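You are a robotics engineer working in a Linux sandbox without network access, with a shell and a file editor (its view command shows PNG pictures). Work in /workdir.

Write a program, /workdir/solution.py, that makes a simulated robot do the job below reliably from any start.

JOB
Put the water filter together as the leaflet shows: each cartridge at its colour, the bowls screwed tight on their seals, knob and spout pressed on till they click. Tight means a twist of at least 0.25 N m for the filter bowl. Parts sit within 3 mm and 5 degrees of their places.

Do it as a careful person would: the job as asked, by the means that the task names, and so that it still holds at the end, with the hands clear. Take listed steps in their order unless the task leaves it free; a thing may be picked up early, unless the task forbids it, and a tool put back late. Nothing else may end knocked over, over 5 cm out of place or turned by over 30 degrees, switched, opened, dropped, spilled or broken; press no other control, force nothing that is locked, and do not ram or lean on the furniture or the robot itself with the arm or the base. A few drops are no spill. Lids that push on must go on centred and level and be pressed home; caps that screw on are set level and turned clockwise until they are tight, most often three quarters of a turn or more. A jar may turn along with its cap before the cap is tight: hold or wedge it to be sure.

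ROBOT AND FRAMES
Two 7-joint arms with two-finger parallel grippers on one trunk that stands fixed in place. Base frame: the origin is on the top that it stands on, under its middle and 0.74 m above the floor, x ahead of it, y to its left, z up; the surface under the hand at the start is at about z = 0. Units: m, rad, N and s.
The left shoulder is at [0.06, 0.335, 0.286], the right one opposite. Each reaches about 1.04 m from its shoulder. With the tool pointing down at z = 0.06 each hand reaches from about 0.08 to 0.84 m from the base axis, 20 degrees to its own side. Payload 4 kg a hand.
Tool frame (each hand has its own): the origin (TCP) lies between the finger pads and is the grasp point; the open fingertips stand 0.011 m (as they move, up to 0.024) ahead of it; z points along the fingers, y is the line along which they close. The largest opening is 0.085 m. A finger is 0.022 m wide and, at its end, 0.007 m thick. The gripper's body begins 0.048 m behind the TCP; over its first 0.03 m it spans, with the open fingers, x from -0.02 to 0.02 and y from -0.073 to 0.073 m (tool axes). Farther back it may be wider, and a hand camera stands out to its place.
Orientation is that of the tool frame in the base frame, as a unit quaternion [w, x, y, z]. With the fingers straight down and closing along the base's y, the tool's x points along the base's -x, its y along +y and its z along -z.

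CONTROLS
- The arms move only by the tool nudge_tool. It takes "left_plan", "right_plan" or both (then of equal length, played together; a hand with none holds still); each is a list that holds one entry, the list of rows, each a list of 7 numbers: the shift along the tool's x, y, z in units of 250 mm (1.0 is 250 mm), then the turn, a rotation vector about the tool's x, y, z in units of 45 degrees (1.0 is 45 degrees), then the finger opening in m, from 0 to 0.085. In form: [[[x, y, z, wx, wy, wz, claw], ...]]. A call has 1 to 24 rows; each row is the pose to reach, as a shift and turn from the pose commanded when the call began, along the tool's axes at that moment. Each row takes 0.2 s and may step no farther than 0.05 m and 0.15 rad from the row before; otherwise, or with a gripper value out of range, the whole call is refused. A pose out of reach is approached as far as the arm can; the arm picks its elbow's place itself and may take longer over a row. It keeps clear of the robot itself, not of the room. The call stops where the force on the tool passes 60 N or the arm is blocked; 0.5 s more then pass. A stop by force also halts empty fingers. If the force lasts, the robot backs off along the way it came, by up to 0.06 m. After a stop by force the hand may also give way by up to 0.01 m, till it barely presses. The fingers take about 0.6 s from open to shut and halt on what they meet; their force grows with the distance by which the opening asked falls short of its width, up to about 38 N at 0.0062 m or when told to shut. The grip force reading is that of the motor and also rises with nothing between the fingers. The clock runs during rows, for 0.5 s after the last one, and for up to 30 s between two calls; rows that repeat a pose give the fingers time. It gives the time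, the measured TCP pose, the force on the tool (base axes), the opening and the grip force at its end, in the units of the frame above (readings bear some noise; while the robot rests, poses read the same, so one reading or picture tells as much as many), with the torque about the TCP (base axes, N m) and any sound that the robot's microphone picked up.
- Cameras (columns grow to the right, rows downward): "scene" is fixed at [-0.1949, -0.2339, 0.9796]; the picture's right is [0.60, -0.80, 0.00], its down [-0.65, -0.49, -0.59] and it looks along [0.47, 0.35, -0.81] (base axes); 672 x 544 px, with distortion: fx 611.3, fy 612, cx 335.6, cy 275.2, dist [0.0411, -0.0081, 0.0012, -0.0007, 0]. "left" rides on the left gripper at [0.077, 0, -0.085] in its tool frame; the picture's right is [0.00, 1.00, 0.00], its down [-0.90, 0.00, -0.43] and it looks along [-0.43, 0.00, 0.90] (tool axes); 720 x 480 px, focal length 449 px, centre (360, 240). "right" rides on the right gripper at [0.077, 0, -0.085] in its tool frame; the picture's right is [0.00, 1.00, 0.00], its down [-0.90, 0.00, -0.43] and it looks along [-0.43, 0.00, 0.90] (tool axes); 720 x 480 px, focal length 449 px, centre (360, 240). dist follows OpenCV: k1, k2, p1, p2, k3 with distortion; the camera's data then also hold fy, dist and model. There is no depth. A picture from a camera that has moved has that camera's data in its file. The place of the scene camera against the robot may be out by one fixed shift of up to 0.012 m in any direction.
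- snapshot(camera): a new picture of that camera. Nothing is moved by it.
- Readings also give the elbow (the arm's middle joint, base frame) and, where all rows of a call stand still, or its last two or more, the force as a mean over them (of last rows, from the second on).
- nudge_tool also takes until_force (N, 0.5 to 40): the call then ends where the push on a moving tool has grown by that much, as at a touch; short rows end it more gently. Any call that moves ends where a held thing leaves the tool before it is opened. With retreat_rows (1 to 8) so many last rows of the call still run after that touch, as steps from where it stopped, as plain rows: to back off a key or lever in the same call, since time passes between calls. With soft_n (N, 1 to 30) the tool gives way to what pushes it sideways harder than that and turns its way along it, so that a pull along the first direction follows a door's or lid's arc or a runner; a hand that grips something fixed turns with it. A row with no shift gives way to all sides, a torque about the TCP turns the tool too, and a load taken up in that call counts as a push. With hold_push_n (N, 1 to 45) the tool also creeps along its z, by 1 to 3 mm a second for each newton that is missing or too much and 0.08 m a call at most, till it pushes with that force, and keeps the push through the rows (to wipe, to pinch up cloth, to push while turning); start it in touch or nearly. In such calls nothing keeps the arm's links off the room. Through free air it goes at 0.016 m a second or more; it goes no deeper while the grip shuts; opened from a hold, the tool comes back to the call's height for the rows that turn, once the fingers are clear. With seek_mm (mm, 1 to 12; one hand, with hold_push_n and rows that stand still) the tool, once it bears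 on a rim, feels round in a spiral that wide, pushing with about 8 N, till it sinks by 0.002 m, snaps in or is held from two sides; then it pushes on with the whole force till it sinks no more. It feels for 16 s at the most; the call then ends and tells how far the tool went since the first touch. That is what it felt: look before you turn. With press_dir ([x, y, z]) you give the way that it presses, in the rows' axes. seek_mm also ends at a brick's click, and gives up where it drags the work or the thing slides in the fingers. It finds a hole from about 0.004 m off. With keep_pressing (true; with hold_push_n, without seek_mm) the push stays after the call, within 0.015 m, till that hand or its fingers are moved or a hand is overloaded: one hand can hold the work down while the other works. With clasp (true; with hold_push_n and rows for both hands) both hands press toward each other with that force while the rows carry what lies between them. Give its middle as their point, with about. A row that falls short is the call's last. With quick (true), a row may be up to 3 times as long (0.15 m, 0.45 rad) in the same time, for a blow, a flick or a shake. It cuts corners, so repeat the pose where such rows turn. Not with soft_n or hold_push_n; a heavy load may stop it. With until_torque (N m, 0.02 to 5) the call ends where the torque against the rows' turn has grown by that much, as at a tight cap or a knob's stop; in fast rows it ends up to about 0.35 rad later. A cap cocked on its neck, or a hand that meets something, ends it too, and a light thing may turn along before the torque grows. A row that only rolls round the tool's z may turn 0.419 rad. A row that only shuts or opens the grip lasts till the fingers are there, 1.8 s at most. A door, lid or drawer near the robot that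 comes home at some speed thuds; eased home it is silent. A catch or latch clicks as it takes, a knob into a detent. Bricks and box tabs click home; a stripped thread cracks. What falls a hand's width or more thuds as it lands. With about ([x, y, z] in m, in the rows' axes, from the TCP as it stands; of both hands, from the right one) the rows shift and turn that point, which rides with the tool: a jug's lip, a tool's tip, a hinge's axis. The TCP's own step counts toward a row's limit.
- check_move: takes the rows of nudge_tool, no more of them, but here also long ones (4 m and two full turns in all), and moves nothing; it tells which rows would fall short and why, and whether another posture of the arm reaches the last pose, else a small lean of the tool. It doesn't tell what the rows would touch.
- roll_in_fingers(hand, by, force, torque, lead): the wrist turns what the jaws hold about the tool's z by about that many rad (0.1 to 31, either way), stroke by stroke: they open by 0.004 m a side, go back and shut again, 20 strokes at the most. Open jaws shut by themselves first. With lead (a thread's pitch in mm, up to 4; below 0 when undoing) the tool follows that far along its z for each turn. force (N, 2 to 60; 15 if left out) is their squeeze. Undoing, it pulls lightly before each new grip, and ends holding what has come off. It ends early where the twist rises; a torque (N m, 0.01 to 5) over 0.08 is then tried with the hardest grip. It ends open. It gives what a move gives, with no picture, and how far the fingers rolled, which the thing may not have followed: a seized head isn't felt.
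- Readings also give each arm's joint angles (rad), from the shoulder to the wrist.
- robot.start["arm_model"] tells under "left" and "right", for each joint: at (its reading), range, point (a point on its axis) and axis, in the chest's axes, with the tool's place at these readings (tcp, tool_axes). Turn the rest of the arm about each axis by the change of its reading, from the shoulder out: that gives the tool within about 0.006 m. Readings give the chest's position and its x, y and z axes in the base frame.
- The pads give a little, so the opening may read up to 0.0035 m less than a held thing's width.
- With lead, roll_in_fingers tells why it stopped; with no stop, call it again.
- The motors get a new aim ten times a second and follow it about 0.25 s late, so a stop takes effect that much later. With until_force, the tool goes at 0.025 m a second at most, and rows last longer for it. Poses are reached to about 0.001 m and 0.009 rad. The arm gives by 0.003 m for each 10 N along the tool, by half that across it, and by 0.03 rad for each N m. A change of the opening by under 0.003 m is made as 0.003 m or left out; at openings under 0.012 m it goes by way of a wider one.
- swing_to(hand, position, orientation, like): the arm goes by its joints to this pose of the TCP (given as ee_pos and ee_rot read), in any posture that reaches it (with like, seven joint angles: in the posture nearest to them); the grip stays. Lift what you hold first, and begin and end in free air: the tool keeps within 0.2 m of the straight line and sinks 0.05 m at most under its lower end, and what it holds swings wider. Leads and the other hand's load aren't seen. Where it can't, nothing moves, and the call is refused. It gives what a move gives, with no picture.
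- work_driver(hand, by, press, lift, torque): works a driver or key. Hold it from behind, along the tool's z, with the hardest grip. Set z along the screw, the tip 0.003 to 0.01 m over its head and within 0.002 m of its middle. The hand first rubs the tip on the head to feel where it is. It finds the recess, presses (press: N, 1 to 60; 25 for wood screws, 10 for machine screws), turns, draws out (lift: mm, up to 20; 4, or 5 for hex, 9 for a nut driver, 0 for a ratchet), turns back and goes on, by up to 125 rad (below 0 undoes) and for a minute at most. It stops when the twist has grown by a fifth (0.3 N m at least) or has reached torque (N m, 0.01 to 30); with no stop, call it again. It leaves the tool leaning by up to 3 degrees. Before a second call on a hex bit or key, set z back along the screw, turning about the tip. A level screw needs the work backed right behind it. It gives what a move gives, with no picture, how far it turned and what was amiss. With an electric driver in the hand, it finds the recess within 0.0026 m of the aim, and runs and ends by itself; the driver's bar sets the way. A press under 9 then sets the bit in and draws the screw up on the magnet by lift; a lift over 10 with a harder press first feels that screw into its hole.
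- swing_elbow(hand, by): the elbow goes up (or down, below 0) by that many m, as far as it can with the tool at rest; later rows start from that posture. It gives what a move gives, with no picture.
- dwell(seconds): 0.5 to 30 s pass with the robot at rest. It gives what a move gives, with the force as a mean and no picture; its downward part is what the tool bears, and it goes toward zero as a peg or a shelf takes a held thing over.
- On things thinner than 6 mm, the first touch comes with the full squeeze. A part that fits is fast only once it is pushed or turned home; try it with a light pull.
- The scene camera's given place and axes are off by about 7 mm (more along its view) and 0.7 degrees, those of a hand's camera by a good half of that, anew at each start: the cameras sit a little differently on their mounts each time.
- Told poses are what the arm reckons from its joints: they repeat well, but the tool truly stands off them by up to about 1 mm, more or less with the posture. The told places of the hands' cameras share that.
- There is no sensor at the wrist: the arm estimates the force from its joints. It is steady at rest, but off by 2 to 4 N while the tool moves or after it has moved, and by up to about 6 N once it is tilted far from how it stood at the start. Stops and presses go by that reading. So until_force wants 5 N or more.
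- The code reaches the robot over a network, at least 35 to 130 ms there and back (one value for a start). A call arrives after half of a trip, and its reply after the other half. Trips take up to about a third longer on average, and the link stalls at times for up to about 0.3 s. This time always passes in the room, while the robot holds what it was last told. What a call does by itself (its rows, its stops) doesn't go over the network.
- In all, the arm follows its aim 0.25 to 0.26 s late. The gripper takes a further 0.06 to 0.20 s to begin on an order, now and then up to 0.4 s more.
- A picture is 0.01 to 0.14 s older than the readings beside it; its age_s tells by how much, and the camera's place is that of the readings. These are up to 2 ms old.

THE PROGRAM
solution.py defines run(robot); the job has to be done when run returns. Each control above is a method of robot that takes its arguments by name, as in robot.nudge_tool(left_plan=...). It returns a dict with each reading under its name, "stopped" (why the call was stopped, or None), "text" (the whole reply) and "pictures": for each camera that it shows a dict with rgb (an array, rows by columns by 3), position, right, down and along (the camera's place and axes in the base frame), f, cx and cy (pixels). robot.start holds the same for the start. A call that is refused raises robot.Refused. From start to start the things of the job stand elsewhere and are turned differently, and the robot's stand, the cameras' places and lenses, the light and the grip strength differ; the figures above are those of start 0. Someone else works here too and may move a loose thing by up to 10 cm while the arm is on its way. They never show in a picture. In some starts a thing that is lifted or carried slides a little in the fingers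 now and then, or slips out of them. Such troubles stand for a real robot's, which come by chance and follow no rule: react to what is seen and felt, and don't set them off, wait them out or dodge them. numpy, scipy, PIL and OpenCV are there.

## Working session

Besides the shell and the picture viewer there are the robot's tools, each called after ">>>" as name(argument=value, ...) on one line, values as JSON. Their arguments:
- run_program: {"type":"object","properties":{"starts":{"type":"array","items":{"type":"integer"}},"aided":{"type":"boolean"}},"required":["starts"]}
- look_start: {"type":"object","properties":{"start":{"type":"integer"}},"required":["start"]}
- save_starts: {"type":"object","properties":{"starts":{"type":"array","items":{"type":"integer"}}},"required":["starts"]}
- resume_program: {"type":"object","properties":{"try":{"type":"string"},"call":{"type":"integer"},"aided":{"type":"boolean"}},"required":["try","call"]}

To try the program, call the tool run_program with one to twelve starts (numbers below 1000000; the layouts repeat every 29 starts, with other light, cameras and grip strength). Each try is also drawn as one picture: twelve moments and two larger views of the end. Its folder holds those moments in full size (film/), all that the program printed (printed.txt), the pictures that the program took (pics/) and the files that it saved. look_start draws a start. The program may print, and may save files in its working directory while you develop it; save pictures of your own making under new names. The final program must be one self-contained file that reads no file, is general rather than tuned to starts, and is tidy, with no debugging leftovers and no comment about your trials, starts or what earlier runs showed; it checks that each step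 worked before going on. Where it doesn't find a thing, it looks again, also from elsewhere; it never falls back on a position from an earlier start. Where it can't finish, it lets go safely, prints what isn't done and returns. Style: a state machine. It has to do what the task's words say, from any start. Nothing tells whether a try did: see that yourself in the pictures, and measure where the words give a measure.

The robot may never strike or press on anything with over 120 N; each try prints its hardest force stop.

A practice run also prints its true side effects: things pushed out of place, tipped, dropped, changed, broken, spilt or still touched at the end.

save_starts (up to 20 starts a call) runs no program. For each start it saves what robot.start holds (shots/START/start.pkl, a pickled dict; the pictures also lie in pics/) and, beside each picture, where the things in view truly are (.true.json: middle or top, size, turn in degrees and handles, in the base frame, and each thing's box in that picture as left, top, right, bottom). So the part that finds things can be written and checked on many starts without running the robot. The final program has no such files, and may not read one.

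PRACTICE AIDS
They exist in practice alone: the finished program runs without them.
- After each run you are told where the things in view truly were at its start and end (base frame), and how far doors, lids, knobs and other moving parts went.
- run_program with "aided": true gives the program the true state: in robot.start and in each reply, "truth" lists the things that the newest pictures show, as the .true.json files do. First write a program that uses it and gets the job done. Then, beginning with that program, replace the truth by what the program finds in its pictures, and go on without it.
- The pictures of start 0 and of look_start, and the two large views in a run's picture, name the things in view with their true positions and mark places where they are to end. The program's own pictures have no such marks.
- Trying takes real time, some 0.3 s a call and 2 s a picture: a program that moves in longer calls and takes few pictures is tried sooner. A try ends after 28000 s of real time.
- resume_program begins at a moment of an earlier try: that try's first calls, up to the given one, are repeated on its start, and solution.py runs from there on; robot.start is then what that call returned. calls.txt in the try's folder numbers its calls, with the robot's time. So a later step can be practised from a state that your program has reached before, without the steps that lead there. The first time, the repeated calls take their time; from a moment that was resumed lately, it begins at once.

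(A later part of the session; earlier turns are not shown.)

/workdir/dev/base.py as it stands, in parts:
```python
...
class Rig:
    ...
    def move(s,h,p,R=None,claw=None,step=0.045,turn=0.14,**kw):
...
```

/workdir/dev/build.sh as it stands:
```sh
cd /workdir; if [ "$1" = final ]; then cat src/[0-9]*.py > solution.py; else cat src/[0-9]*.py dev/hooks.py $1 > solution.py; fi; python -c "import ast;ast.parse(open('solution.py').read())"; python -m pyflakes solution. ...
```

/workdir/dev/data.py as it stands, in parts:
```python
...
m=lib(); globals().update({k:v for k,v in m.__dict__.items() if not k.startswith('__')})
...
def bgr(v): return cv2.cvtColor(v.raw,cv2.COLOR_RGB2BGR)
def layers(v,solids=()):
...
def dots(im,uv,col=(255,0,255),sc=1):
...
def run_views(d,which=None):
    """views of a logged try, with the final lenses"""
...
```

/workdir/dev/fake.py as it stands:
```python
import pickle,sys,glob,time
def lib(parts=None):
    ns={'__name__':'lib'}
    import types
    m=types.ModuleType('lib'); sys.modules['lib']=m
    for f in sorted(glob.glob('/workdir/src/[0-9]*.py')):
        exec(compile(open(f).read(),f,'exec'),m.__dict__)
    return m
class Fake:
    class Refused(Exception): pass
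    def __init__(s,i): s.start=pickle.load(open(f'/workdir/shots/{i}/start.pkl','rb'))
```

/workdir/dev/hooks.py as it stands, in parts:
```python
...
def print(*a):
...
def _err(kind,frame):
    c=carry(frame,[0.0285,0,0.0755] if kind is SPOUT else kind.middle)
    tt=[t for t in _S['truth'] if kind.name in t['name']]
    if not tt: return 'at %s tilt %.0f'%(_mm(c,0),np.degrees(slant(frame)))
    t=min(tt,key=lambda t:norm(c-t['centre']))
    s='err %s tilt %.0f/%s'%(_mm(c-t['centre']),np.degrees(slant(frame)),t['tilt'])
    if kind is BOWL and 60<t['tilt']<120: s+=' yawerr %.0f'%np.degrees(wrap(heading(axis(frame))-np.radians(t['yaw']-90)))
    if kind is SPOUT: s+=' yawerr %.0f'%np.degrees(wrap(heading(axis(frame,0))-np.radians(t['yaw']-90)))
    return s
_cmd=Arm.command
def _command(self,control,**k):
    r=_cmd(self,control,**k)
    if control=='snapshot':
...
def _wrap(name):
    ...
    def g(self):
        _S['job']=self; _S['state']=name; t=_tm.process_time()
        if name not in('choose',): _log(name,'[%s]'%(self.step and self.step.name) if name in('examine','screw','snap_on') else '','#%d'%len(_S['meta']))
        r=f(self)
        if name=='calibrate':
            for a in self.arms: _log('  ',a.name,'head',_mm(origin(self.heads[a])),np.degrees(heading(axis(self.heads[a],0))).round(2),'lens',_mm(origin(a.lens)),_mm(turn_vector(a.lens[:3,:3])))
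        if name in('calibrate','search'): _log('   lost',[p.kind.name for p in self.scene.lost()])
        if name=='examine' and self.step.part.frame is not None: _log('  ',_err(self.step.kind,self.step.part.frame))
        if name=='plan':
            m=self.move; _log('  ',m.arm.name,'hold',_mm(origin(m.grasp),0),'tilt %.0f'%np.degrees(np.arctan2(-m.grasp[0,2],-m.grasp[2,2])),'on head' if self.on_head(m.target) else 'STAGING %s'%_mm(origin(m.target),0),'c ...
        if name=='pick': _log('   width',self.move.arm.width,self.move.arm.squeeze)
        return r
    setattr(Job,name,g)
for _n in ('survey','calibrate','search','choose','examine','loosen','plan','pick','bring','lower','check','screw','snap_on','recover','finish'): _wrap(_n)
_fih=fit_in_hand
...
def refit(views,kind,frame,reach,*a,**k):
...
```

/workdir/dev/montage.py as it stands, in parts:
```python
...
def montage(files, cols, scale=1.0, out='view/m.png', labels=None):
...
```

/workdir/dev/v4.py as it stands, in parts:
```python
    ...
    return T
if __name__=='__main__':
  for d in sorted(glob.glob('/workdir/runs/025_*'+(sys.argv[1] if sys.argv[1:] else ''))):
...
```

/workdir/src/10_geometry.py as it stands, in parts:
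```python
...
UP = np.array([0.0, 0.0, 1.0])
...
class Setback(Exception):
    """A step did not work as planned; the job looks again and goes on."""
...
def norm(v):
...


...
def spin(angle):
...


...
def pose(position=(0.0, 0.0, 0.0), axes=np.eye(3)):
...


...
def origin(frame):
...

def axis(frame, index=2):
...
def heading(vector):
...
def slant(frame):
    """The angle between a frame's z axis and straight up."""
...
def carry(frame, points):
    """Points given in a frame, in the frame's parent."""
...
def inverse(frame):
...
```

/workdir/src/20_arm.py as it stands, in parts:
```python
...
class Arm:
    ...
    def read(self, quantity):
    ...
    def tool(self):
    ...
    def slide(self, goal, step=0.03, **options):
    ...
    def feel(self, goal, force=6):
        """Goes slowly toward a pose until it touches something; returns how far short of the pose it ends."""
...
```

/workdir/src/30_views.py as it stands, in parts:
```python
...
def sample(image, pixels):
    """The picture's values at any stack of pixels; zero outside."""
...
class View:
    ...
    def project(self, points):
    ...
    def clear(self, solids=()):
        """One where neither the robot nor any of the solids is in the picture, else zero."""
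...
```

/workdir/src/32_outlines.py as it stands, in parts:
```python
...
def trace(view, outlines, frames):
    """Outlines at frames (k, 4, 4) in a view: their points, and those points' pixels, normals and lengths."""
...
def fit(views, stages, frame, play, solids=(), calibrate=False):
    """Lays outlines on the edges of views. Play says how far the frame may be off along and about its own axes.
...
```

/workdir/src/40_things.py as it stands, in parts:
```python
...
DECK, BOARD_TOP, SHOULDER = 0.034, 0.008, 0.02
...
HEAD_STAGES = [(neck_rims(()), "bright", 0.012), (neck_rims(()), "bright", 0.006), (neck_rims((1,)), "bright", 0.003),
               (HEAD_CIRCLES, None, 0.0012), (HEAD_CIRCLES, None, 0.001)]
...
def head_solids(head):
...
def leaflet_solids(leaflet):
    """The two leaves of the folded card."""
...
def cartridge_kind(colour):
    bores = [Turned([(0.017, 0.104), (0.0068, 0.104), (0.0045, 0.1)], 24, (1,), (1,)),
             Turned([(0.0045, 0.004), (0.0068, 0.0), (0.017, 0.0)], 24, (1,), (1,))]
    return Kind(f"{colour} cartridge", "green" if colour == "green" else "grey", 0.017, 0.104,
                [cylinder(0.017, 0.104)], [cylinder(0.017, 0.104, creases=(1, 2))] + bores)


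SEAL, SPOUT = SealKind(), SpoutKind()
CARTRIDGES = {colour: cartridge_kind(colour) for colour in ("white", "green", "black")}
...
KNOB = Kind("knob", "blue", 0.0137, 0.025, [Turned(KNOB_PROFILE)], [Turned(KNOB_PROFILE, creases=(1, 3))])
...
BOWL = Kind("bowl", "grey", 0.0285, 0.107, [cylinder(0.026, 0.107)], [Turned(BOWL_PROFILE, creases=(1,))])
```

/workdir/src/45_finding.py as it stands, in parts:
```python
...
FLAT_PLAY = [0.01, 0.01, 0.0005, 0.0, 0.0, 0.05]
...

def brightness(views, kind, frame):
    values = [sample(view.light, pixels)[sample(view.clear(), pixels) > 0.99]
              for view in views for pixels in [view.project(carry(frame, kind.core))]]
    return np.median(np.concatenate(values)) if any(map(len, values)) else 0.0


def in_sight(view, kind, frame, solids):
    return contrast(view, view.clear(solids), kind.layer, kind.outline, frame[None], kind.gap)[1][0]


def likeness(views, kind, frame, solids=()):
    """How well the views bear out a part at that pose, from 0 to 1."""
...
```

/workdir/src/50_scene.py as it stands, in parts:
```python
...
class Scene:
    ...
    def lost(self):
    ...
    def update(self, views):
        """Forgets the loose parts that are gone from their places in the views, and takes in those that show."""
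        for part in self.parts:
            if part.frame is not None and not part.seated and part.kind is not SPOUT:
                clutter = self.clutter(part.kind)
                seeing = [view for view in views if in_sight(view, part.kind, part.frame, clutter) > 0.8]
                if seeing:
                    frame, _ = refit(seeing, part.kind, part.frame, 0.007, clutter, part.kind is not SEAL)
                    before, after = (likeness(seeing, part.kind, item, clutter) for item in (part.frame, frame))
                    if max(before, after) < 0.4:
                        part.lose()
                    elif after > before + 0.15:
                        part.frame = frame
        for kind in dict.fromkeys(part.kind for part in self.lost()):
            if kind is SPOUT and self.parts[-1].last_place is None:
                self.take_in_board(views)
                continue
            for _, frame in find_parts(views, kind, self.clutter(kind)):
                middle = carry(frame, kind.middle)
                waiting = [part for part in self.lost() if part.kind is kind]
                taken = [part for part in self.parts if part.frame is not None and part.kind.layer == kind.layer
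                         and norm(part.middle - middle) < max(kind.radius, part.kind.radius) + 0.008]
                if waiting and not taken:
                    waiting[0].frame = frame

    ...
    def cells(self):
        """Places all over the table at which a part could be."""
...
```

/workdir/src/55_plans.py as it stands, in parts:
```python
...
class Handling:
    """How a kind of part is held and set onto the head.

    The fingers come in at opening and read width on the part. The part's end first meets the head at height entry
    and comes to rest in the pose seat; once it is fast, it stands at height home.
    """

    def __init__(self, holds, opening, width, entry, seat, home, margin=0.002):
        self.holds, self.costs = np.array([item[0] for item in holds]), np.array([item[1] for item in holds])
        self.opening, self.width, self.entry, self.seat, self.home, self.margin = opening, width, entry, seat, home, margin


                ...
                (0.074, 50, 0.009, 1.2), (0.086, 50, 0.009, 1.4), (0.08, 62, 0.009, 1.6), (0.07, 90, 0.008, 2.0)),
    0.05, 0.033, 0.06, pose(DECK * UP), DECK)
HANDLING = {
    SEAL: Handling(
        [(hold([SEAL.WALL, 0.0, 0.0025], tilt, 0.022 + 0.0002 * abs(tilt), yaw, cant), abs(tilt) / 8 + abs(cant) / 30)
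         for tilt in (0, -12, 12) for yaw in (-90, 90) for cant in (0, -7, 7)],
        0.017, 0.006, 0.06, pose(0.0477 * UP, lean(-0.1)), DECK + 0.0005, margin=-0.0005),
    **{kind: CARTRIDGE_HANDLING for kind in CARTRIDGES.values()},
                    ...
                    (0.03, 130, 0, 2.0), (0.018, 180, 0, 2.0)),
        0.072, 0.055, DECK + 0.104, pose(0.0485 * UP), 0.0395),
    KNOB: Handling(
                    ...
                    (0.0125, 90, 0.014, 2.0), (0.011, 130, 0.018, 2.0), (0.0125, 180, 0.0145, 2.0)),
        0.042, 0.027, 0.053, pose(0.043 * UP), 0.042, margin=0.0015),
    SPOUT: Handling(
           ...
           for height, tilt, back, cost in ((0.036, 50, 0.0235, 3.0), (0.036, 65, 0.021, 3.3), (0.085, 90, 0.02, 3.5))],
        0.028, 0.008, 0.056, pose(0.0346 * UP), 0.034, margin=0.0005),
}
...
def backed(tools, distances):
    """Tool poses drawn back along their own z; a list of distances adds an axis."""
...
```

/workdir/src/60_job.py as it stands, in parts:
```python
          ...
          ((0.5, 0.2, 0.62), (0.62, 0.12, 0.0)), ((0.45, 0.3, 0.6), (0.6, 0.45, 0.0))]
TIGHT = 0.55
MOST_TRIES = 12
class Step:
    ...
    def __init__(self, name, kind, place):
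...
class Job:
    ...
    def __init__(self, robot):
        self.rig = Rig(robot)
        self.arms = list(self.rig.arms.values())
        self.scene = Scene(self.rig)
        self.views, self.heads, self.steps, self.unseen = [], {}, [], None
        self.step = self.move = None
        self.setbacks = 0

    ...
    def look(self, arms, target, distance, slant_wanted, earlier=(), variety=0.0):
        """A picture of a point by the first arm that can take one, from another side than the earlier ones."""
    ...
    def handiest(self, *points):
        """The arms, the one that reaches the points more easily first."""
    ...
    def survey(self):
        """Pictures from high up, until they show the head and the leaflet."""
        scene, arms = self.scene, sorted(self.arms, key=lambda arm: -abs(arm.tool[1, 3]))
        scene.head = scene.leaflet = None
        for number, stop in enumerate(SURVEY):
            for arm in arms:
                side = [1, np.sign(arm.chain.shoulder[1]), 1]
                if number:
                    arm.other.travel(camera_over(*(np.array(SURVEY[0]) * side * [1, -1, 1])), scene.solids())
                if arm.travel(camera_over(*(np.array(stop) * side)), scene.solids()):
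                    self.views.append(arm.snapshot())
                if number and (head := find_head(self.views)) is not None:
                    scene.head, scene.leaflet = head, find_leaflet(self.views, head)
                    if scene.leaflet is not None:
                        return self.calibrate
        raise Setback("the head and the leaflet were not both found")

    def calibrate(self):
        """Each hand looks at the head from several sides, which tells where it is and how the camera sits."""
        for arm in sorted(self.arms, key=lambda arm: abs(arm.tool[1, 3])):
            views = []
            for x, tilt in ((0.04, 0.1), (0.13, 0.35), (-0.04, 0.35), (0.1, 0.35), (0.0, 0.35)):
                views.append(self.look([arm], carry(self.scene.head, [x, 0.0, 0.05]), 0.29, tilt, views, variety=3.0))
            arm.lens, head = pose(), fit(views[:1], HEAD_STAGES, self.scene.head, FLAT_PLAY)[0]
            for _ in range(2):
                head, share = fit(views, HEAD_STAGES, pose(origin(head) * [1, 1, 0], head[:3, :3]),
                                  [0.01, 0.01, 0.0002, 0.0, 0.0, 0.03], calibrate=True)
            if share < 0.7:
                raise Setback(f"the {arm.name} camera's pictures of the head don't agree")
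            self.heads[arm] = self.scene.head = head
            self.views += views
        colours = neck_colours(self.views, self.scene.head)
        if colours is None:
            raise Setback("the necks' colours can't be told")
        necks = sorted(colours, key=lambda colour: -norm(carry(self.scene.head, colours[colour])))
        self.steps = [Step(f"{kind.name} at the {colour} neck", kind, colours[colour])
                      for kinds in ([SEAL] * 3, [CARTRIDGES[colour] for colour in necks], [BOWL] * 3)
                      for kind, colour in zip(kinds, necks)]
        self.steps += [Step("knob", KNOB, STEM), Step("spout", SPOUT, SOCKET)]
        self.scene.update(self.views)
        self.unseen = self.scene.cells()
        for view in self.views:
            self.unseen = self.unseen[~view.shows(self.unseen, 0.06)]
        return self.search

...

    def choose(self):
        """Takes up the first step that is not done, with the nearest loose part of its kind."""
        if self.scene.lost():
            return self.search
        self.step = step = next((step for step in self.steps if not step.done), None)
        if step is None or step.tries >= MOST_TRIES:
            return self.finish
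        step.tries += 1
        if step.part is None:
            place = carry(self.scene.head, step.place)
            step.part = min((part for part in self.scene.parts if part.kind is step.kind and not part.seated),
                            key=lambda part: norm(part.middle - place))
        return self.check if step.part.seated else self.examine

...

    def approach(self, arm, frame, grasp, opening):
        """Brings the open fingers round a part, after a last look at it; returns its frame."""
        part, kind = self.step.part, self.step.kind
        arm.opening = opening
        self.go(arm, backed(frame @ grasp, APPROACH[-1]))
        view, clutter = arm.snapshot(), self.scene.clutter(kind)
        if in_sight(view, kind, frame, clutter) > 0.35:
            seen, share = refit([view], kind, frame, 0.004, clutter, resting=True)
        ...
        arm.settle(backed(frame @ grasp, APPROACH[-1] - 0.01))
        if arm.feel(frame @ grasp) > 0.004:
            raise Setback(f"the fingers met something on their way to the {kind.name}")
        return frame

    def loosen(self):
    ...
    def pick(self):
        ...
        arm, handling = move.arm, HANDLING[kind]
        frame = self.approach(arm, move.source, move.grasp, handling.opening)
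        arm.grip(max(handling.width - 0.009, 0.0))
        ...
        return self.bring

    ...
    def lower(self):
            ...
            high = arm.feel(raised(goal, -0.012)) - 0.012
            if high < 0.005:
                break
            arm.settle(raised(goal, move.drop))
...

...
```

```bash
cd /workdir/dev && cut -c1-150 ../runs/028_start116/log.txt | grep -v swing | awk '$1>476' | head -50; cat > c2.py <<'E'
from data import *
d=sys.argv[1]; idx=[int(a) for a in sys.argv[2:]]
ims=[]
KINDS={k.name:k for k in [SEAL,*CARTRIDGES.values(),BOWL,KNOB,SPOUT]}
for v in run_views(d,idx):
    im=bgr(v)
    for n,f,s in v.meta['parts']:
        if f is None: continue
        k=KINDS[n]; _,px,nn,l=trace(v,k.outline,f[None]); dots(im,px[l>0],(0,255,255))
        S=leaflet_solids(v.meta['leaflet'])+([] if k is SEAL else head_solids(list(v.meta['heads'].values())[0]))
        si=in_sight(v,k,f,S)
        if si>.3: print(v.index,n,'sight %.2f like %.2f'%(si,likeness([v],k,f,S)),'bright %.2f'%brightness([v],k,f),(carry(f,k.middle)*1000).round(),round(np.degrees(slant(f))))
    ims+=[im,layers(v,S)]
montage(ims,2,1,'/workdir/view/m.png')
E
python c2.py 028_start117 37 55
```

```text
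 476.3 >> Setback in pick: the part slipped out of the left hand.
 476.3 recover  #47
 478.7 search  #47
 480.7    lost []
 480.7 examine [seal at the black neck] #48
 485.1    refit 2 share 0.80 moved 1.1 err [-0.1, -0.2, -0.0] tilt 1/0
 485.1    err [-0.1, -0.2, -0.0] tilt 1/0
 485.1 loosen  #50
 500.1    refit 1 share 0.83 moved 1.3 err [-1.3, 0.4, -0.5] tilt 0/0
 506.4    feel short 0.5 z 37.7
 514.3 examine [seal at the black neck] #51
 532.1    refit 2 share 0.86 moved 0.5 err [-0.1, 1.3, 1.8] tilt 16/20
 532.1    err [-0.1, 1.3, 1.8] tilt 16/20
 532.1 plan  #53
 532.1    right hold [29.0, 0.0, 24.0] tilt 7 on head cpu 0.7
 532.1 pick  #53
 547.1    refit 1 share 0.82 moved 1.5 err [-1.7, 1.2, 1.8] tilt 16/20
 553.7    feel short 1.0 z 52.2
 556.3    width 0.0072 39.9
 556.3 bring  #54
 557.7 lower  #54
 557.7    hand: expected err [0.3, 0.3, 1.7] tilt 6/8 fitted err [-2.4, 1.2, 0.7] tilt 7/8
 560.8    feel short 11.2 z 74.1
 563.0 check  #55
 575.5    refit 1 share 0.84 moved 1.4 err [0.2, 1.3, 0.5] tilt 1/0
 575.5 examine [white cartridge at the white neck] #56
 581.7    refit 2 share 0.40 moved 1.3 err [-0.5, 1.3, 0.3] tilt 1/0
 581.7    refit 2 share 0.27 moved 1.1 err [-0.9, 2.5, 0.0] tilt 0/0
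 581.7 >> Setback in examine: the two pictures of the white cartridge don't agree.
 581.7 recover  #58
 582.6 examine [white cartridge at the white neck] #58
 587.5    refit 2 share 0.49 moved 2.4 err [-2.0, 0.4, 1.2] tilt 1/0
 587.5    refit 2 share 0.47 moved 1.6 err [-1.7, 0.3, 0.3] tilt 1/0
 587.5    err [-1.7, 0.3, 0.3] tilt 1/0
 587.5 plan  #60
 587.5    left hold [0.0, 0.0, 90.0] tilt -0 on head cpu 0.5
 587.5 pick  #60
 591.0    refit 1 share 0.37 moved 0.5 err [-1.4, -0.1, 0.3] tilt 1/0
 597.3    feel short 0.7 z 90.1
 600.3    width 0.0357 39.9
 600.3 bring  #61
 602.0 lower  #61
 602.0    hand: expected err [-1.4, 0.3, 5.3] tilt 0/1 fitted err [-2.9, 2.3, 5.8] tilt 1/1
 607.4    feel short 17.8 z 129.6
 609.8    hand: expected err [-2.4, 2.6, 5.7] tilt 1/3 fitted err [-2.9, 2.7, 6.0] tilt 2/3
 615.3    feel short 18.2 z 129.8
 617.7    hand: expected err [-1.8, 1.9, 5.3] tilt 0/2 fitted err [-2.1, 2.4, 5.3] tilt 2/2
 622.9    feel short 18.1 z 129.7
 625.4 >> Setback in lower: the white cartridge does not go down into its place.
 625.4 recover  #64
37 seal sight 0.60 like 0.76 bright -0.20 [393. 139.  37.] 0
37 seal sight 1.00 like 0.82 bright -0.05 [393. 227.  37.] 0
37 white cartridge sight 1.00 like 0.00 bright -1.83 [447. 344.  52.] 0
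37 green cartridge sight 0.69 like 0.84 bright -0.56 [420. 449.  52.] 0
37 black cartridge sight 1.00 like 0.80 bright -1.33 [337. 381.  52.] 0
55 seal sight 1.00 like 0.69 bright 0.02 [393. 227.  37.] 0
55 white cartridge sight 1.00 like 0.00 bright -1.56 [447. 342.  52.] 0
55 green cartridge sight 0.45 like 0.54 bright -0.52 [420. 446.  52.] 0
55 black cartridge sight 0.57 like 0.65 bright -1.27 [336. 379.  52.] 0
```

View /workdir/view/m.png

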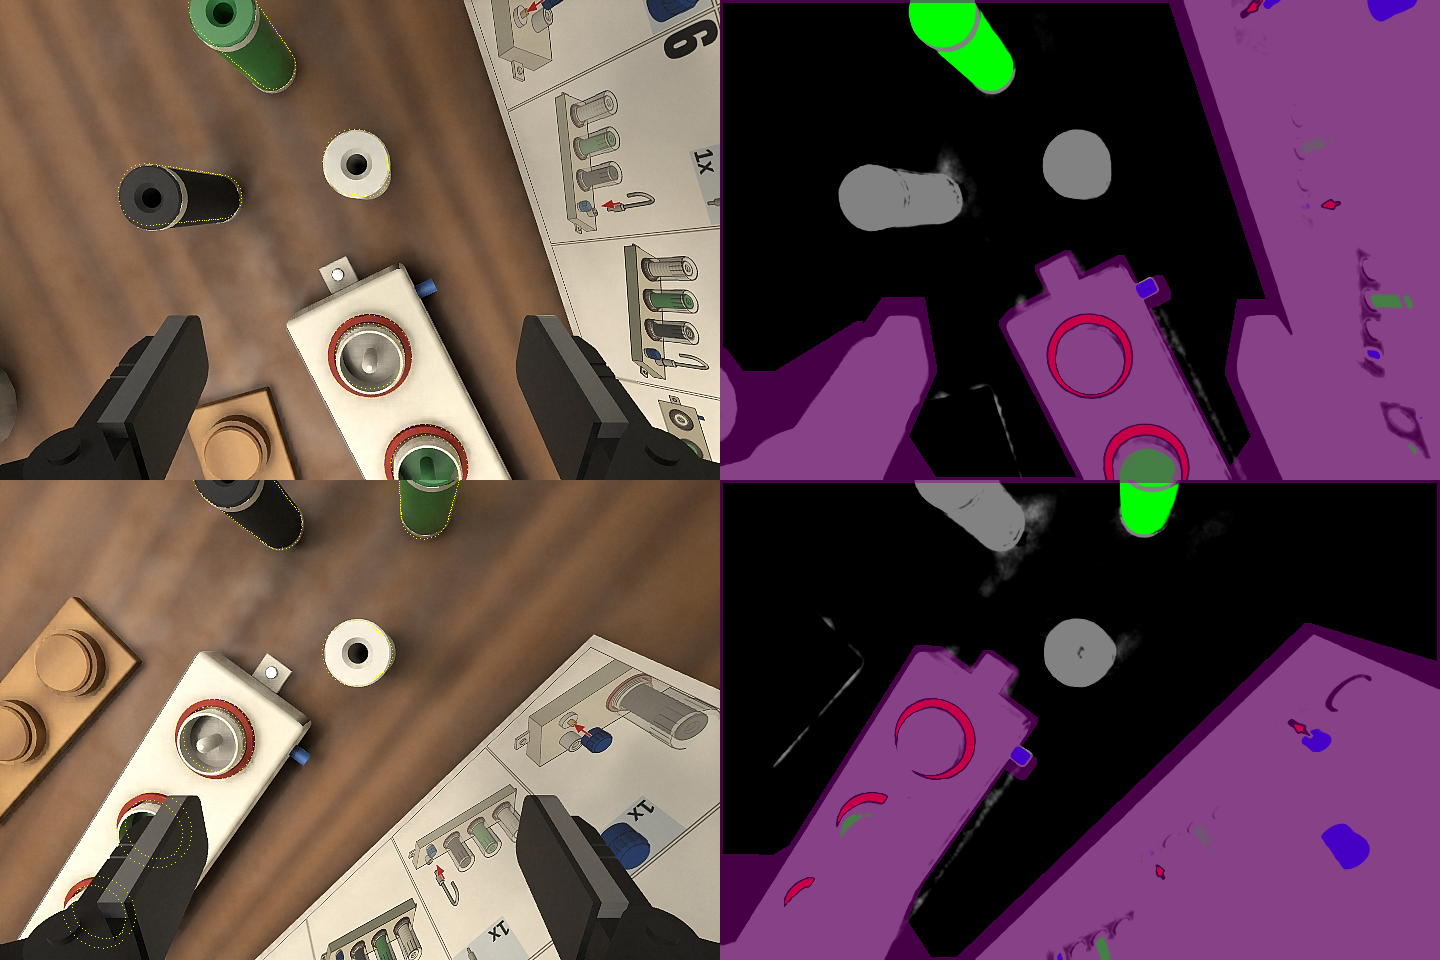

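```bash
cd /workdir/dev && cat > c3.py <<'E'
from data import *
KINDS={k.name:k for k in [SEAL,*CARTRIDGES.values(),BOWL,KNOB,SPOUT]}
def crop(v,k,f,sc=3,size=(320,320),outl=None):
    im=cv2.resize(bgr(v),None,fx=sc,fy=sc,interpolation=cv2.INTER_CUBIC)
    _,px,nn,l=trace(v,outl or k.details,f[None]); dots(im,px[l>0],(255,0,255),sc)
    c=(np.median(px[l>0],axis=0)*sc).astype(int); w,h=size; c=np.clip(c,[w//2,h//2],[720*sc-w//2,480*sc-h//2])
    out=im[c[1]-h//2:c[1]+h//2,c[0]-w//2:c[0]+w//2].copy(); cv2.putText(out,v.name[-8:],(3,14),0,.5,(0,255,255),1); return out
def part_of(v):
    k=[k for k in KINDS.values() if v.meta['step'].startswith(k.name)][0]; return k
if __name__=='__main__':
    ims=[]
    for v in run_views('028_start116',[56,57,58,59,60,61]):
        k=part_of(v)
        f=v.tool@inverse(v.meta['grasp']) if v.meta['state']=='lower' else [f for n,f,s in v.meta['parts'] if n==k.name][0]
        if v.meta['state']!='lower': f,q=refit([v],k,f,.004,resting=True); print(q)
        ims.append(crop(v,k,f,3 if v.meta['state']!='lower' else 2,(480,480)))
    montage(ims,3,1,'/workdir/view/m.png')
E
python c3.py
```

```text
0.3777753025952816
0.45835657440783745
0.46181678403950543
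0.49407949259139555
0.3798714496051748
```

View /workdir/view/m.png

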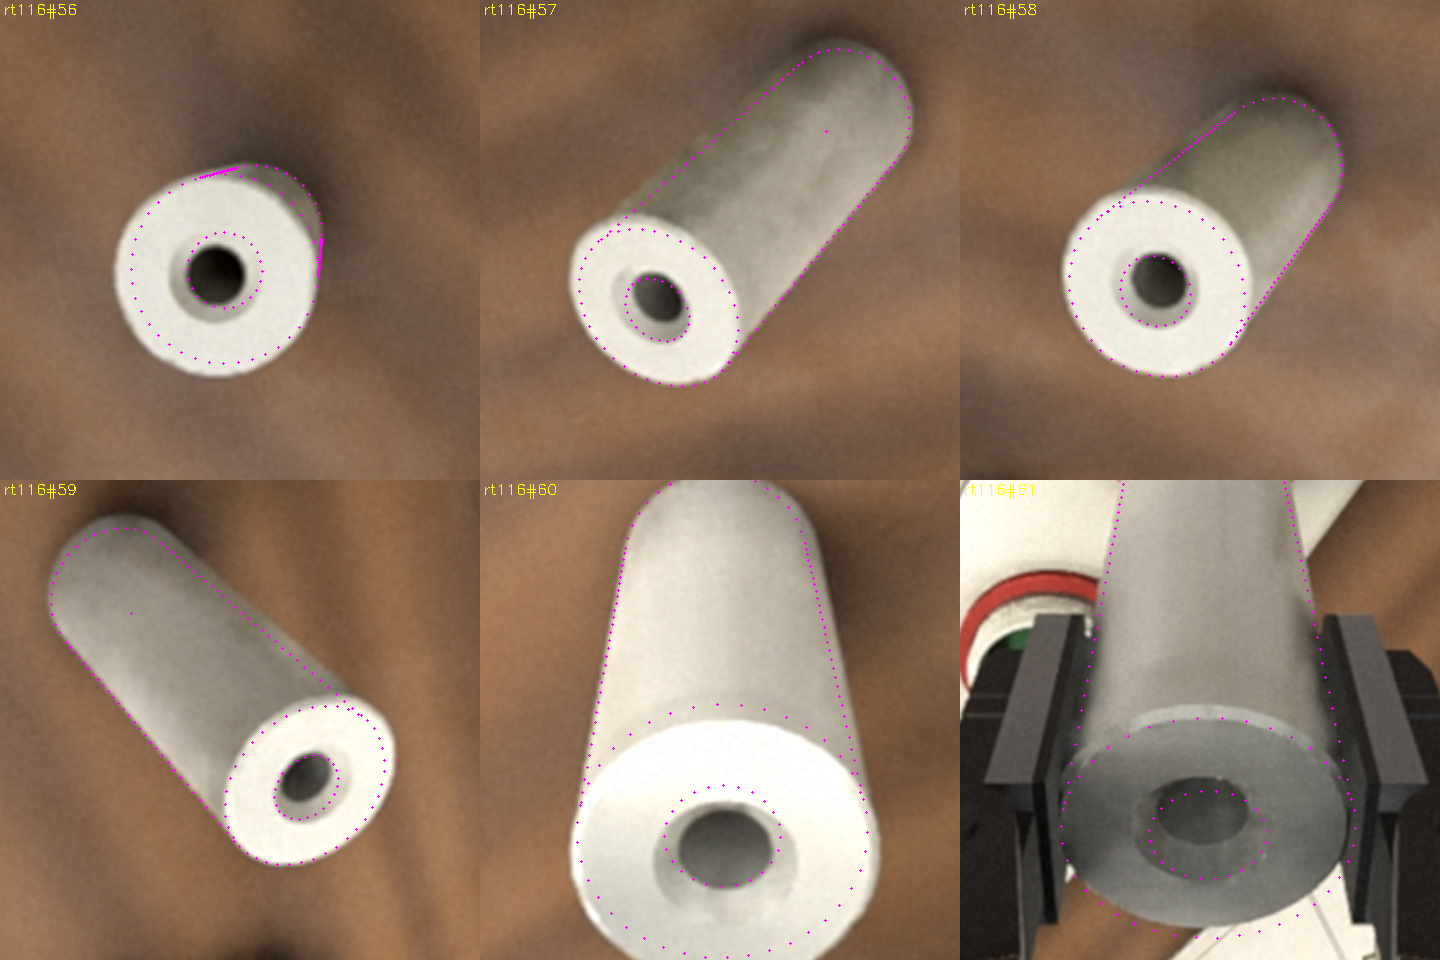

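```bash
cd /workdir/dev && cat x_seal_ok.py x_knob_ok.py; cat x_common.py | head -40
```

```text
def run(robot):
    rig=Rig(robot); L,R=rig.arms['left'],rig.arms['right']
    S=[LEAF,SP,Rod([0.177,0.42,0],[0.177,0.42,0.104],0.02),Block(pose(),[0.34,0,0],[0.445,0.38,0.056])]
    parkx(L,S)
    a=R
    def st(tag):
        r=robot.snapshot(camera='right')
        t=[t for t in r.get('truth',[]) if 'seal' in t['name'] and norm(A(t['centre'])[:2]-origin(a.tool)[:2])<0.045]
        b=[(t['centre'],t['yaw']) for t in r.get('truth',[]) if 'board' in t['name']]
        print('   ',tag,'tcp',(origin(a.tool)*1000).round(1),'w',a.width,a.squeeze,[(x['centre'],x['tilt']) for x in t],b, (rig.reading['stopped'] or '')[:20])
        return t[0] if t else None
    NECK=[[0.395,0.3276],[0.3949,0.2396],[0.3948,0.1515]]
    for s,az,pt,dd,n in [([0.2517,0.1596],0,10,0.010,NECK[2]),([0.2477,0.2394],180,16,0.012,NECK[1]),([0.244,0.319],0,13,0.011,None)]:
        F0=pose(s+[0.0225],spin(D(az)))
        T=down(s+[0.0225],-90,0)@pose([0,0,-0.0155])
        G=inverse(F0)@T
        a.opening=0.07
        go(a,raised(T,0.04),S); fine(a,T); a.grip(0.063); a.grip(0.055); print(a.width,a.squeeze)
        path=np.array([F0@pose([d,0,z],lean(D(al)))@G for d,al,z in [(0.001,6,0.0013),(0.002,12,0.0022),(0.005,15,0.0022),(0.008,18,0.0022),(dd,20,0.0015)]])
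        a.nudge(path); st('cocked'); a.grip(0.068); a.slide(raised(a.tool,0.03)); t=st('up')
        c=t['centre']; tilt=t['tilt']
        hi=A(c)+spin(D(az))@lean(D(tilt))@[-0.0268,0,0]
        W=pose(hi,spin(D(az))@lean(D(pt))@spin(D(-az))@T[:3,:3])@pose([0,0,-0.024+0.002])
        a.opening=0.016
        a.slide(raised(W,0.025)); a.slide(raised(W,0.005)); rep(a,a.slide(W,0.003,until_force=5),'lower'); st('at wall'); a.grip(0); a.slide(raised(W,0.04)); t=st('up')
        if n is None: break
        Fh=pose(t['centre'],spin(D(az))@lean(D(t['tilt']))); H=inverse(Fh)@a.tool
        P=pose(n+[0.058],spin(D(az))@lean(D(6)))@H
        a.slide(raised(a.tool,0.02)); a.slide(raised(P,0.02)); fine(a,P); st('over'); rep(a,a.slide(raised(P,-0.012),0.003,until_force=5),'down'); st('down'); a.grip(0.022); a.slide(raised(P,0.04)); st('placed')
def run(robot):
    rig=Rig(robot); L,R=rig.arms['left'],rig.arms['right']
    a=R; a.opening=0.05
    a.slide(raised(a.tool,0.08))
    S=[LEAF,SP,Block(pose(),[0.34,0,0],[0.445,0.38,0.056]),Block(pose(),[0.37,0.21,0],[0.42,0.35,0.14]),Rod([0.3948,0.1515,0],[0.3948,0.1515,0.148],0.0285),Rod([.19,-.04,.028],[.19,-.15,.028],.03)]
    st=[0.3676,0.0646]
    a.opening=0.0
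    go(a,down(st+[0.13],170),S); snap(a,'knobE'); fine(a,down(st+[0.1],170))
    rep(a,a.slide(down(st+[0.08],170),0.003,until_force=6),'touch'); truth(a,'knob')
    for f in (10,15,20,25,30,35,40,45):
        r=rep(a,a.nudge(np.tile(a.tool,(4,1,1)),hold_push_n=f),'push%d'%f)
        if r.get('heard'): break
    a.slide(raised(a.tool,0.01)); rep(a,a.slide(down(st+[0.08],170),0.003,until_force=6),'touch');
    a.slide(raised(a.tool,0.05)); snap(a,'knobF'); truth(a,'knob')
    a.slide(down([0.32,0.0,0.14],170)); a.slide(down([0.32,0.0,0.035],170)); rep(a,a.slide(down([0.32,0.0,0.01],170),0.003,until_force=6),'table')
    a.slide(down([0.32,0.0,0.14],170))
import pickle
A=np.array; D=np.radians
def rep(a,r,tag=''):
    if r is None: r=a.rig.reading
    h=a.name
    extra=[l.split(';')[0][:300] if l.startswith('stopped in') else l[:400] for l in r['text'].split('\n') if not l.startswith(('left_','right_','chest','clock','left joints','right joints'))]
    print('%6.1f'%r['clock'],tag,(origin(a.tool)*1000).round(1).tolist(),'F',r[h+'_contact_force'],'T',r[h+'_torque'],'w',r[h+'_grip_width'],r[h+'_finger_force'],'q7',r[h+'_joint angles'][6],extra or '')
    return r
def snap(a,name,cam=None):
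    r=a.rig.robot.snapshot(camera=cam or a.name); p=r['pictures'][cam or a.name]
    pickle.dump(dict(pic=p,truth=r.get('truth'),last={k:v for k,v in a.rig.reading.items() if k not in('pictures',)}),open(name+'_%s00.pkl'%a.name[0],'wb'))
    return r
def truth(a,name,near=None):
    r=a.rig.robot.snapshot(camera=a.name)
    print('     truth',[(t['name'][:5],t['centre'],t['yaw'],t['tilt']) for t in r.get('truth',[]) if name in t['name'] and norm(A(t['centre'])-origin(a.tool))<0.13])
def fine(a,T):
    r=a.slide(T)
    for _ in range(2):
        d,w=apart(a.tool,T)
        if r['stopped'] or (d<0.0005 and w<0.005): break
        r=a.slide(T)
    return r
def go(a,T,S):
    if not a.travel(T,S): print('NO ROUTE',origin(T)); raise SystemExit
def down(p,yaw,tilt=0): return pose(p,spin(D(yaw))@lean(D(tilt))@DOWNWARD)
def parkx(a,S):
    go(a,down([0.42,0.36*(1 if a.name=='left' else -1),0.62],180,45),S)
LEAF=Block(pose([0.627,0.27,0],spin(D(-97))),[-.21,-.06,0],[.21,.06,.265])
SP=Rod([0.255,0.06,0],[0.255,0.06,0.165],0.045)
def camera_pose(eye,target,up):
    along=unit(np.array(target,float)-eye); right=unit(np.cross(along,up))
    return pose(eye,np.stack([right,np.cross(along,right),along],-1))@inverse(pose(CAMERA_PLACE,CAMERA_AXES))
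```

```bash
cd /workdir && python - <<'E'
p='src/60_job.py'; s=open(p).read()
a=s.index('    def calibrate(self):'); b=s.index('        colours = neck_colours')
s=s[:a]+'''    def calibrate(self, arm, stops):
        """A hand looks at the head from several sides, which tells where the head is and how the camera sits."""
        views = self.head_views.setdefault(arm, [])
        for x, distance, tilt in stops:
            try:
                views.append(self.look([arm], carry(self.scene.head, [x, 0.0, 0.05]), distance, tilt, views, 3.0))
            except Setback as setback:
                print(f"The {arm.name} hand leaves out a look at the head: {setback}.")
        if len(views) < 2:
            raise Setback(f"the {arm.name} camera can't be brought to see the head")
        head = self.heads.get(arm, fit(views[:1], HEAD_STAGES, self.scene.head, FLAT_PLAY)[0])
        for _ in range(2):
            head, share = fit(views, HEAD_STAGES, pose(origin(head) * [1, 1, 0], head[:3, :3]),
                              [0.01, 0.01, 0.0002, 0.0, 0.0, 0.03], calibrate=True)
        if share < 0.65:
            views.clear()
            raise Setback(f"the {arm.name} camera's pictures of the head don't agree")
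        self.heads[arm] = self.scene.head = head
        return views

    def take_stock(self):
        """Reads the necks' colours, lists the steps, and notes the parts that the pictures so far show."""
        for arm in self.handiest(origin(self.scene.head)):
            self.views += self.calibrate(arm, FAR_LOOKS)
'''+s[b:]
s=s.replace("return self.calibrate\n","return self.take_stock\n")
s=s.replace("self.views, self.heads, self.steps, self.unseen = [], {}, [], None","self.views, self.head_views, self.heads, self.steps, self.unseen = [], {}, {}, [], None\n        self.rough = list(self.arms)")
s=s.replace('''        if self.scene.lost():
            return self.search
        self.step = step''','''        if self.scene.lost():
            return self.search
        if self.rough:
            return self.look_closer
        self.step = step''')
s=s.replace('''    def choose(self):''','''    def look_closer(self):
        """Once all that stands on the table is known, a hand can go near the head and measure finely."""
        arm = min(self.rough, key=lambda arm: arm.parked)
        self.calibrate(arm, NEAR_LOOKS)
        self.rough.remove(arm)
        return self.choose

    def choose(self):''')
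s=s.replace('''TIGHT = 0.55''','''FAR_LOOKS = [(0.04, 0.36, 0.1), (0.06, 0.36, 0.35)]
NEAR_LOOKS = [(0.15, 0.15, 0.35), (0.15, 0.15, 0.35), (0.0, 0.17, 0.35), (-0.05, 0.17, 0.6)]
TIGHT = 0.55''')
s=s.replace('''    def approach(self, arm, frame, grasp, opening):
        """Brings the open fingers round a part, after a last look at it; returns its frame."""''','''    def approach(self, arm, frame, grasp, opening, deeper=0.0):
        """Brings the open fingers round a part, after a last look at it; returns its frame."""''')
s=s.replace('''        if arm.feel(frame @ grasp) > 0.004:
            raise Setback(f"the fingers met something on their way to the {kind.name}")
        return frame
''','''        if arm.feel(backed(frame @ grasp, -deeper)) > 0.004 + deeper:
            raise Setback(f"the fingers met something on their way to the {kind.name}")
        if self.rig.reading["stopped"]:
            arm.slide(backed(arm.tool, 0.001))
        return frame
''')
s=s.replace("frame = self.approach(arm, move.source, move.grasp, handling.opening)","frame = self.approach(arm, move.source, move.grasp, handling.opening, 0.003 * (kind is SEAL))")
s=s.replace("            if high < 0.005:\n","            if high < HANDLING[kind].slack:\n")
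open(p,'w').write(s)
p='src/55_plans.py'; s=open(p).read()
s=s.replace('''    if kind is SPOUT:
        return frame[None]
''','''    if kind is SPOUT:
        return frame[None]
    if kind is SEAL and slant(frame) > 0.14:
        return frame @ pose(axes=spin(heading(frame[2, :2]) + np.array([-0.2, 0.0, 0.2])))
''')
s=s.replace('''        self.opening, self.width, self.entry, self.seat, self.home, self.margin = opening, width, entry, seat, home, margin
''','''        self.opening, self.width, self.entry, self.seat, self.home = opening, width, entry, seat, home
        self.slack, self.margin = slack, margin
''').replace("def __init__(self, holds, opening, width, entry, seat, home, margin=0.002):","def __init__(self, holds, opening, width, entry, seat, home, slack, margin=0.002):")
s=s.replace("and comes to rest in the pose seat; once it is fast, it stands at height home.","and comes to rest in the pose seat, or at most slack higher; once it is fast, it stands at height home.")
s=s.replace("0.05, 0.033, 0.06, pose(DECK * UP), DECK)","0.05, 0.034, 0.06, pose(DECK * UP), DECK, 0.011)")
s=s.replace("DECK + 0.0005, margin=-0.0005)","DECK + 0.0005, 0.005, margin=-0.0005)")
s=s.replace("pose(0.0485 * UP), 0.0395)","pose(0.0485 * UP), 0.0395, 0.012)")
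s=s.replace("pose(0.043 * UP), 0.042, margin","pose(0.043 * UP), 0.042, 0.005, margin")
s=s.replace("pose(0.0346 * UP), 0.034, margin","pose(0.0346 * UP), 0.034, 0.011, margin")
open(p,'w').write(s)
p='src/45_finding.py'; s=open(p).read()
a=s.index('def brightness('); b=s.index('def in_sight')
s=s[:a]+'''def brightness(views, kind, frame):
    points = carry(frame, (kind.core[:, None] + 0.8 * kind.radius * axis(spin(np.arange(6) * np.pi / 3), 0)).reshape(-1, 3))
    values = [sample(view.light, pixels)[sample(view.clear(), pixels) > 0.99]
              for view in views for pixels in [view.project(points)]]
    return np.percentile(np.concatenate(values), 70) if any(map(len, values)) else 0.0


'''+s[b:]
open(p,'w').write(s)
p='src/40_things.py'; s=open(p).read()
s=s.replace("0.017, 0.104","0.0177, 0.104").replace("(0.017, 0.0)","(0.0177, 0.0)").replace("0.0068","0.0078")
open(p,'w').write(s)
p='src/50_scene.py'; s=open(p).read()
s=s.replace("if waiting and not taken:","if waiting and not taken and norm((self.cells() - middle)[:, :2]).min() < 0.05:")
open(p,'w').write(s)
p='dev/hooks.py'; s=open(p).read()
s=s.replace("if name=='calibrate':","if name in('take_stock','look_closer'):").replace("name in('calibrate','search')","name in('take_stock','search')").replace("('survey','calibrate','search'","('survey','take_stock','look_closer','search'")
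s=s.replace("        if name=='examine' and","        if name=='take_stock' and 'ONLY' in globals(): self.steps=[q for q in self.steps if ONLY(q)]\n        if name=='examine' and")
open(p,'w').write(s)
E
echo "ONLY=lambda q:q.kind is not SEAL
MOST_TRIES=3" > dev/o_noseal.py; echo "ONLY=lambda q:q.kind in (KNOB,SPOUT)
MOST_TRIES=3" > dev/o_ks.py;  echo "ONLY=lambda q:q.kind in (SPOUT,)
MOST_TRIES=3" > dev/o_s.py; sh dev/build.sh dev/o_noseal.py; (sleep 100; top -b -n 2 -d 10 | tail -n +7 | grep -v ' 0.0  0.0' | tail -30 > /tmp/top.txt) > /dev/null 2>&1 &
```

```text
(no output)
```

>>> run_program(starts=[116,117], aided=true)

```text
start 116: the program ran to its end; ended at 690 s after 452 calls; force stops 0; side effects: none; picture: runs/029_start116/film.png
truly, at the start (base frame, m): rubber seal middle [0.244, 0.319, 0.023], turned -87.0 degrees; white cartridge middle [0.452, 0.507, 0.052], turned -85.0 degrees; rubber seal middle [0.248, 0.24, 0.023], turned -87.0 degrees; green cartridge middle [0.326, 0.573, 0.052], turned 80.0 degrees; rubber seal middle [0.252, 0.16, 0.023], turned -87.0 degrees; black cartridge middle [0.177, 0.42, 0.052], turned -42.0 degrees; filter bowl middle [0.193, -0.097, 0.028], turned -83.0 degrees; filter bowl middle [0.413, -0.061, 0.028], turned 94.0 degrees; filter bowl middle [0.447, -0.258, 0.028], turned 146.0 degrees; spout middle [0.257, 0.055, 0.086], turned 3.0 degrees; tap knob middle [0.12, 0.05, 0.013], turned 103.0 degrees; leaflet middle [0.627, 0.27, 0.133], turned -97.0 degrees; parts board middle [0.249, 0.208, 0.016], turned -87.0 degrees
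truly, at the end (base frame, m): rubber seal middle [0.244, 0.319, 0.023], turned -87.0 degrees; white cartridge middle [0.395, 0.328, 0.086], turned -116.0 degrees; rubber seal middle [0.248, 0.24, 0.023], turned -87.0 degrees; green cartridge middle [0.395, 0.24, 0.086], turned 23.0 degrees; rubber seal middle [0.252, 0.16, 0.023], turned -87.0 degrees; black cartridge middle [0.177, 0.42, 0.052], turned -42.0 degrees; filter bowl middle [0.193, -0.097, 0.028], turned -83.0 degrees; filter bowl middle [0.413, -0.061, 0.028], turned 94.0 degrees; filter bowl middle [0.447, -0.258, 0.028], turned 146.0 degrees; spout middle [0.257, 0.055, 0.086], turned 3.0 degrees; tap knob middle [0.12, 0.05, 0.013], turned 103.0 degrees
Not done: green cartridge at the green neck, black cartridge at the black neck, bowl at the white neck, bowl at the green neck, bowl at the black neck, knob, spout, finding the green cartridge.
setbacks 1

start 117: the program ran to its end; ended at 779 s after 482 calls; force stops 0; side effects: none; picture: runs/029_start117/film.png
truly, at the start (base frame, m): rubber seal middle [0.261, 0.2, 0.023], turned -100.0 degrees; white cartridge middle [0.449, 0.344, 0.052], turned 166.0 degrees; rubber seal middle [0.247, 0.121, 0.023], turned -100.0 degrees; green cartridge middle [0.421, 0.448, 0.052], turned -64.0 degrees; rubber seal middle [0.234, 0.042, 0.023], turned -100.0 degrees; black cartridge middle [0.338, 0.38, 0.052], turned -111.0 degrees; filter bowl middle [0.242, -0.243, 0.028], turned -123.0 degrees; filter bowl middle [0.529, -0.096, 0.028], turned -104.0 degrees; filter bowl middle [0.424, -0.234, 0.028], turned -99.0 degrees; spout middle [0.216, -0.061, 0.086], turned -10.0 degrees; tap knob middle [0.119, -0.104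, 0.013], turned -70.0 degrees; parts board middle [0.242, 0.089, 0.016], turned -100.0 degrees; leaflet middle [0.637, 0.226, 0.133], turned -98.0 degrees
truly, at the end (base frame, m): rubber seal middle [0.261, 0.2, 0.023], turned -100.0 degrees; white cartridge middle [0.394, 0.228, 0.086], turned 147.0 degrees; rubber seal middle [0.247, 0.121, 0.023], turned -100.0 degrees; green cartridge middle [0.395, 0.14, 0.086], turned -110.0 degrees; rubber seal middle [0.234, 0.042, 0.023], turned -100.0 degrees; black cartridge middle [0.395, 0.052, 0.086], turned -177.0 degrees; filter bowl middle [0.242, -0.243, 0.028], turned -123.0 degrees; filter bowl middle [0.529, -0.096, 0.028], turned -104.0 degrees; filter bowl middle [0.424, -0.234, 0.028], turned -99.0 degrees; spout middle [0.216, -0.061, 0.086], turned -10.0 degrees; tap knob middle [0.119, -0.104, 0.013], turned -70.0 degrees
Not done: black cartridge at the black neck, bowl at the white neck, bowl at the green neck, bowl at the black neck, knob, spout.
setbacks 3
```

```bash
cd /workdir; cat /tmp/top.txt | cut -c1-120; cut -c1-150 runs/029_start116/log.txt | grep -v swing| head -130
```

```text
   62 root       0 -20       0      0      0 I   0.0   0.0   0:00.00 kworker/R+
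   63 root       0 -20       0      0      0 I   0.0   0.0   0:00.00 kworker/R+
   64 root       0 -20       0      0      0 I   0.0   0.0   0:00.00 kworker/R+
   65 root       0 -20       0      0      0 I   0.0   0.0   0:00.00 kworker/R+
  354 root       0 -20       0      0      0 I   0.0   0.0   0:00.00 kworker/R+
  355 root       0 -20       0      0      0 I   0.0   0.0   0:00.12 kworker/1+
  363 root      20   0       0      0      0 S   0.0   0.0   0:00.00 jbd2/vdb-8
  364 root       0 -20       0      0      0 I   0.0   0.0   0:00.00 kworker/R+
  367 root       0 -20       0      0      0 I   0.0   0.0   0:00.02 kworker/0+
  433 root      20   0    1392   1148   1044 S   0.0   0.0   0:00.51 memfd:sea+
  434 agent     20   0    6036   5000   3692 S   0.0   0.1   0:00.30 bash
 2859 root      20   0       0      0      0 I   0.0   0.0   0:00.07 kworker/u+
 3079 root      20   0       0      0      0 I   0.0   0.0   0:00.07 kworker/u+
 3326 root      20   0       0      0      0 I   0.0   0.0   0:00.43 kworker/0+
 3690 root      20   0       0      0      0 I   0.0   0.0   0:00.03 kworker/u+
 3870 root      20   0       0      0      0 I   0.0   0.0   0:00.48 kworker/1+
 4104 root      20   0       0      0      0 I   0.0   0.0   0:00.18 kworker/0+
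 4105 root      20   0       0      0      0 I   0.0   0.0   0:00.00 kworker/1+
 4115 root      20   0       0      0      0 I   0.0   0.0   0:00.00 kworker/0+
 4204 root      20   0       0      0      0 I   0.0   0.0   0:00.00 kworker/1+
 4258 agent     20   0    5776   2612   1564 S   0.0   0.1   0:00.00 bash
 4279 agent     20   0    5260   4192   3680 S   0.0   0.1   0:00.00 sh
 4280 agent     20   0    7696   3248   2868 S   0.0   0.1   0:00.00 timeout
 4283 agent     20   0    5260   4172   3664 S   0.0   0.1   0:00.00 sh
 4284 agent     20   0    7696   3276   2892 S   0.0   0.1   0:00.00 timeout
 4288 agent     20   0    8452   5712   3436 R   0.0   0.1   0:00.00 top
 4289 agent     20   0    7696   3352   2960 S   0.0   0.1   0:00.00 tail
 4290 agent     20   0    4520   2664   2292 S   0.0   0.1   0:00.00 grep
 4291 agent     20   0    7696   3292   2904 S   0.0   0.1   0:00.00 tail

   0.0 survey  #0
  19.6 take_stock  #3
  49.7    left head [394.4, 241.3, -0.0] -89.7 lens [0.1, 0.8, -6.1] [-0.5, 0.6, -7.7]
  49.7    right head [393.4, 239.5, 0.0] -90.02 lens [-1.3, -0.2, 0.8] [-10.5, 8.0, -0.9]
  49.7    lost []
  49.7 search  #7
  49.7    lost []
  49.7 look_closer  #7
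  77.4    left head [394.4, 241.3, -0.0] -89.7 lens [0.1, 0.8, -6.1] [-0.5, 0.6, -7.7]
  77.4    right head [393.7, 239.6, 0.5] -89.87 lens [-0.1, 2.0, 1.8] [-4.0, 6.3, -3.4]
  77.4 look_closer  #11
 108.4    left head [395.5, 241.0, -0.1] -90.08 lens [-1.7, -0.7, -5.3] [-3.5, 5.6, -0.7]
 108.4    right head [393.7, 239.6, 0.5] -89.87 lens [-0.1, 2.0, 1.8] [-4.0, 6.3, -3.4]
 108.4 examine [white cartridge at the white neck] #15
 114.5    refit 2 share 0.18 moved 0.5 err [0.0, 0.4, -0.2] tilt 0/0
 114.5    refit 2 share 0.74 moved 0.0 err [-0.1, 0.5, -0.0] tilt 0/0
 114.5    err [-0.1, 0.5, -0.0] tilt 0/0
 114.5 plan  #17
 114.5    left hold [0.0, 0.0, 90.0] tilt -0 on head cpu 0.4
 114.5 pick  #17
 127.6    refit 1 share 0.75 moved 0.4 err [-0.4, 0.8, -0.0] tilt 0/0
 133.2    feel short 0.5 z 90.2
 135.7    width 0.0339 31.6
 135.7 bring  #18
 137.5 lower  #18
 137.5    hand: expected err [-0.4, -0.3, -0.5] tilt 0/0 fitted err [-1.2, 1.4, 2.9] tilt 1/0
 141.3    feel short 15.9 z 124.7
 143.6 check  #19
 144.9    refit 1 share 0.78 moved 3.8 err [-1.0, 0.2, 2.5] tilt 2/0
 144.9 examine [green cartridge at the green neck] #20
 149.8    refit 2 share 0.78 moved 2.9 err [-2.4, 1.7, -0.4] tilt 3/0
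 149.8    refit 2 share 0.81 moved 1.6 err [-0.9, 0.3, 0.0] tilt 0/0
 149.8    err [-0.9, 0.3, 0.0] tilt 0/0
 149.8 plan  #22
 149.8    left hold [0.0, 0.0, 90.0] tilt -0 on head cpu 0.4
 149.8 pick  #22
 152.5    refit 1 share 0.80 moved 0.5 err [-0.8, 0.8, 0.0] tilt 0/0
 158.7    feel short 0.3 z 90.1
 161.0    width 0.0357 36.7
 161.0 bring  #23
 164.1 lower  #23
 164.1    hand: expected err [0.1, -0.1, -0.2] tilt 0/0 fitted err [-0.7, -0.0, -1.0] tilt 1/0
 169.6    feel short 11.5 z 124.3
 171.9 check  #24
 174.7    refit 1 share 0.78 moved 5.8 err [-2.1, -0.9, -1.1] tilt 3/0
 174.7 >> Setback in check: the green cartridge at the green neck does not sit right.
 174.7 recover  #25
 175.9 search  #25
 686.2    lost ['green cartridge']
 686.2 finish  #119
 690.3 >> Not done: green cartridge at the green neck, black cartridge at the black neck, bowl at the white neck, bowl at the green neck, bowl at the 
```

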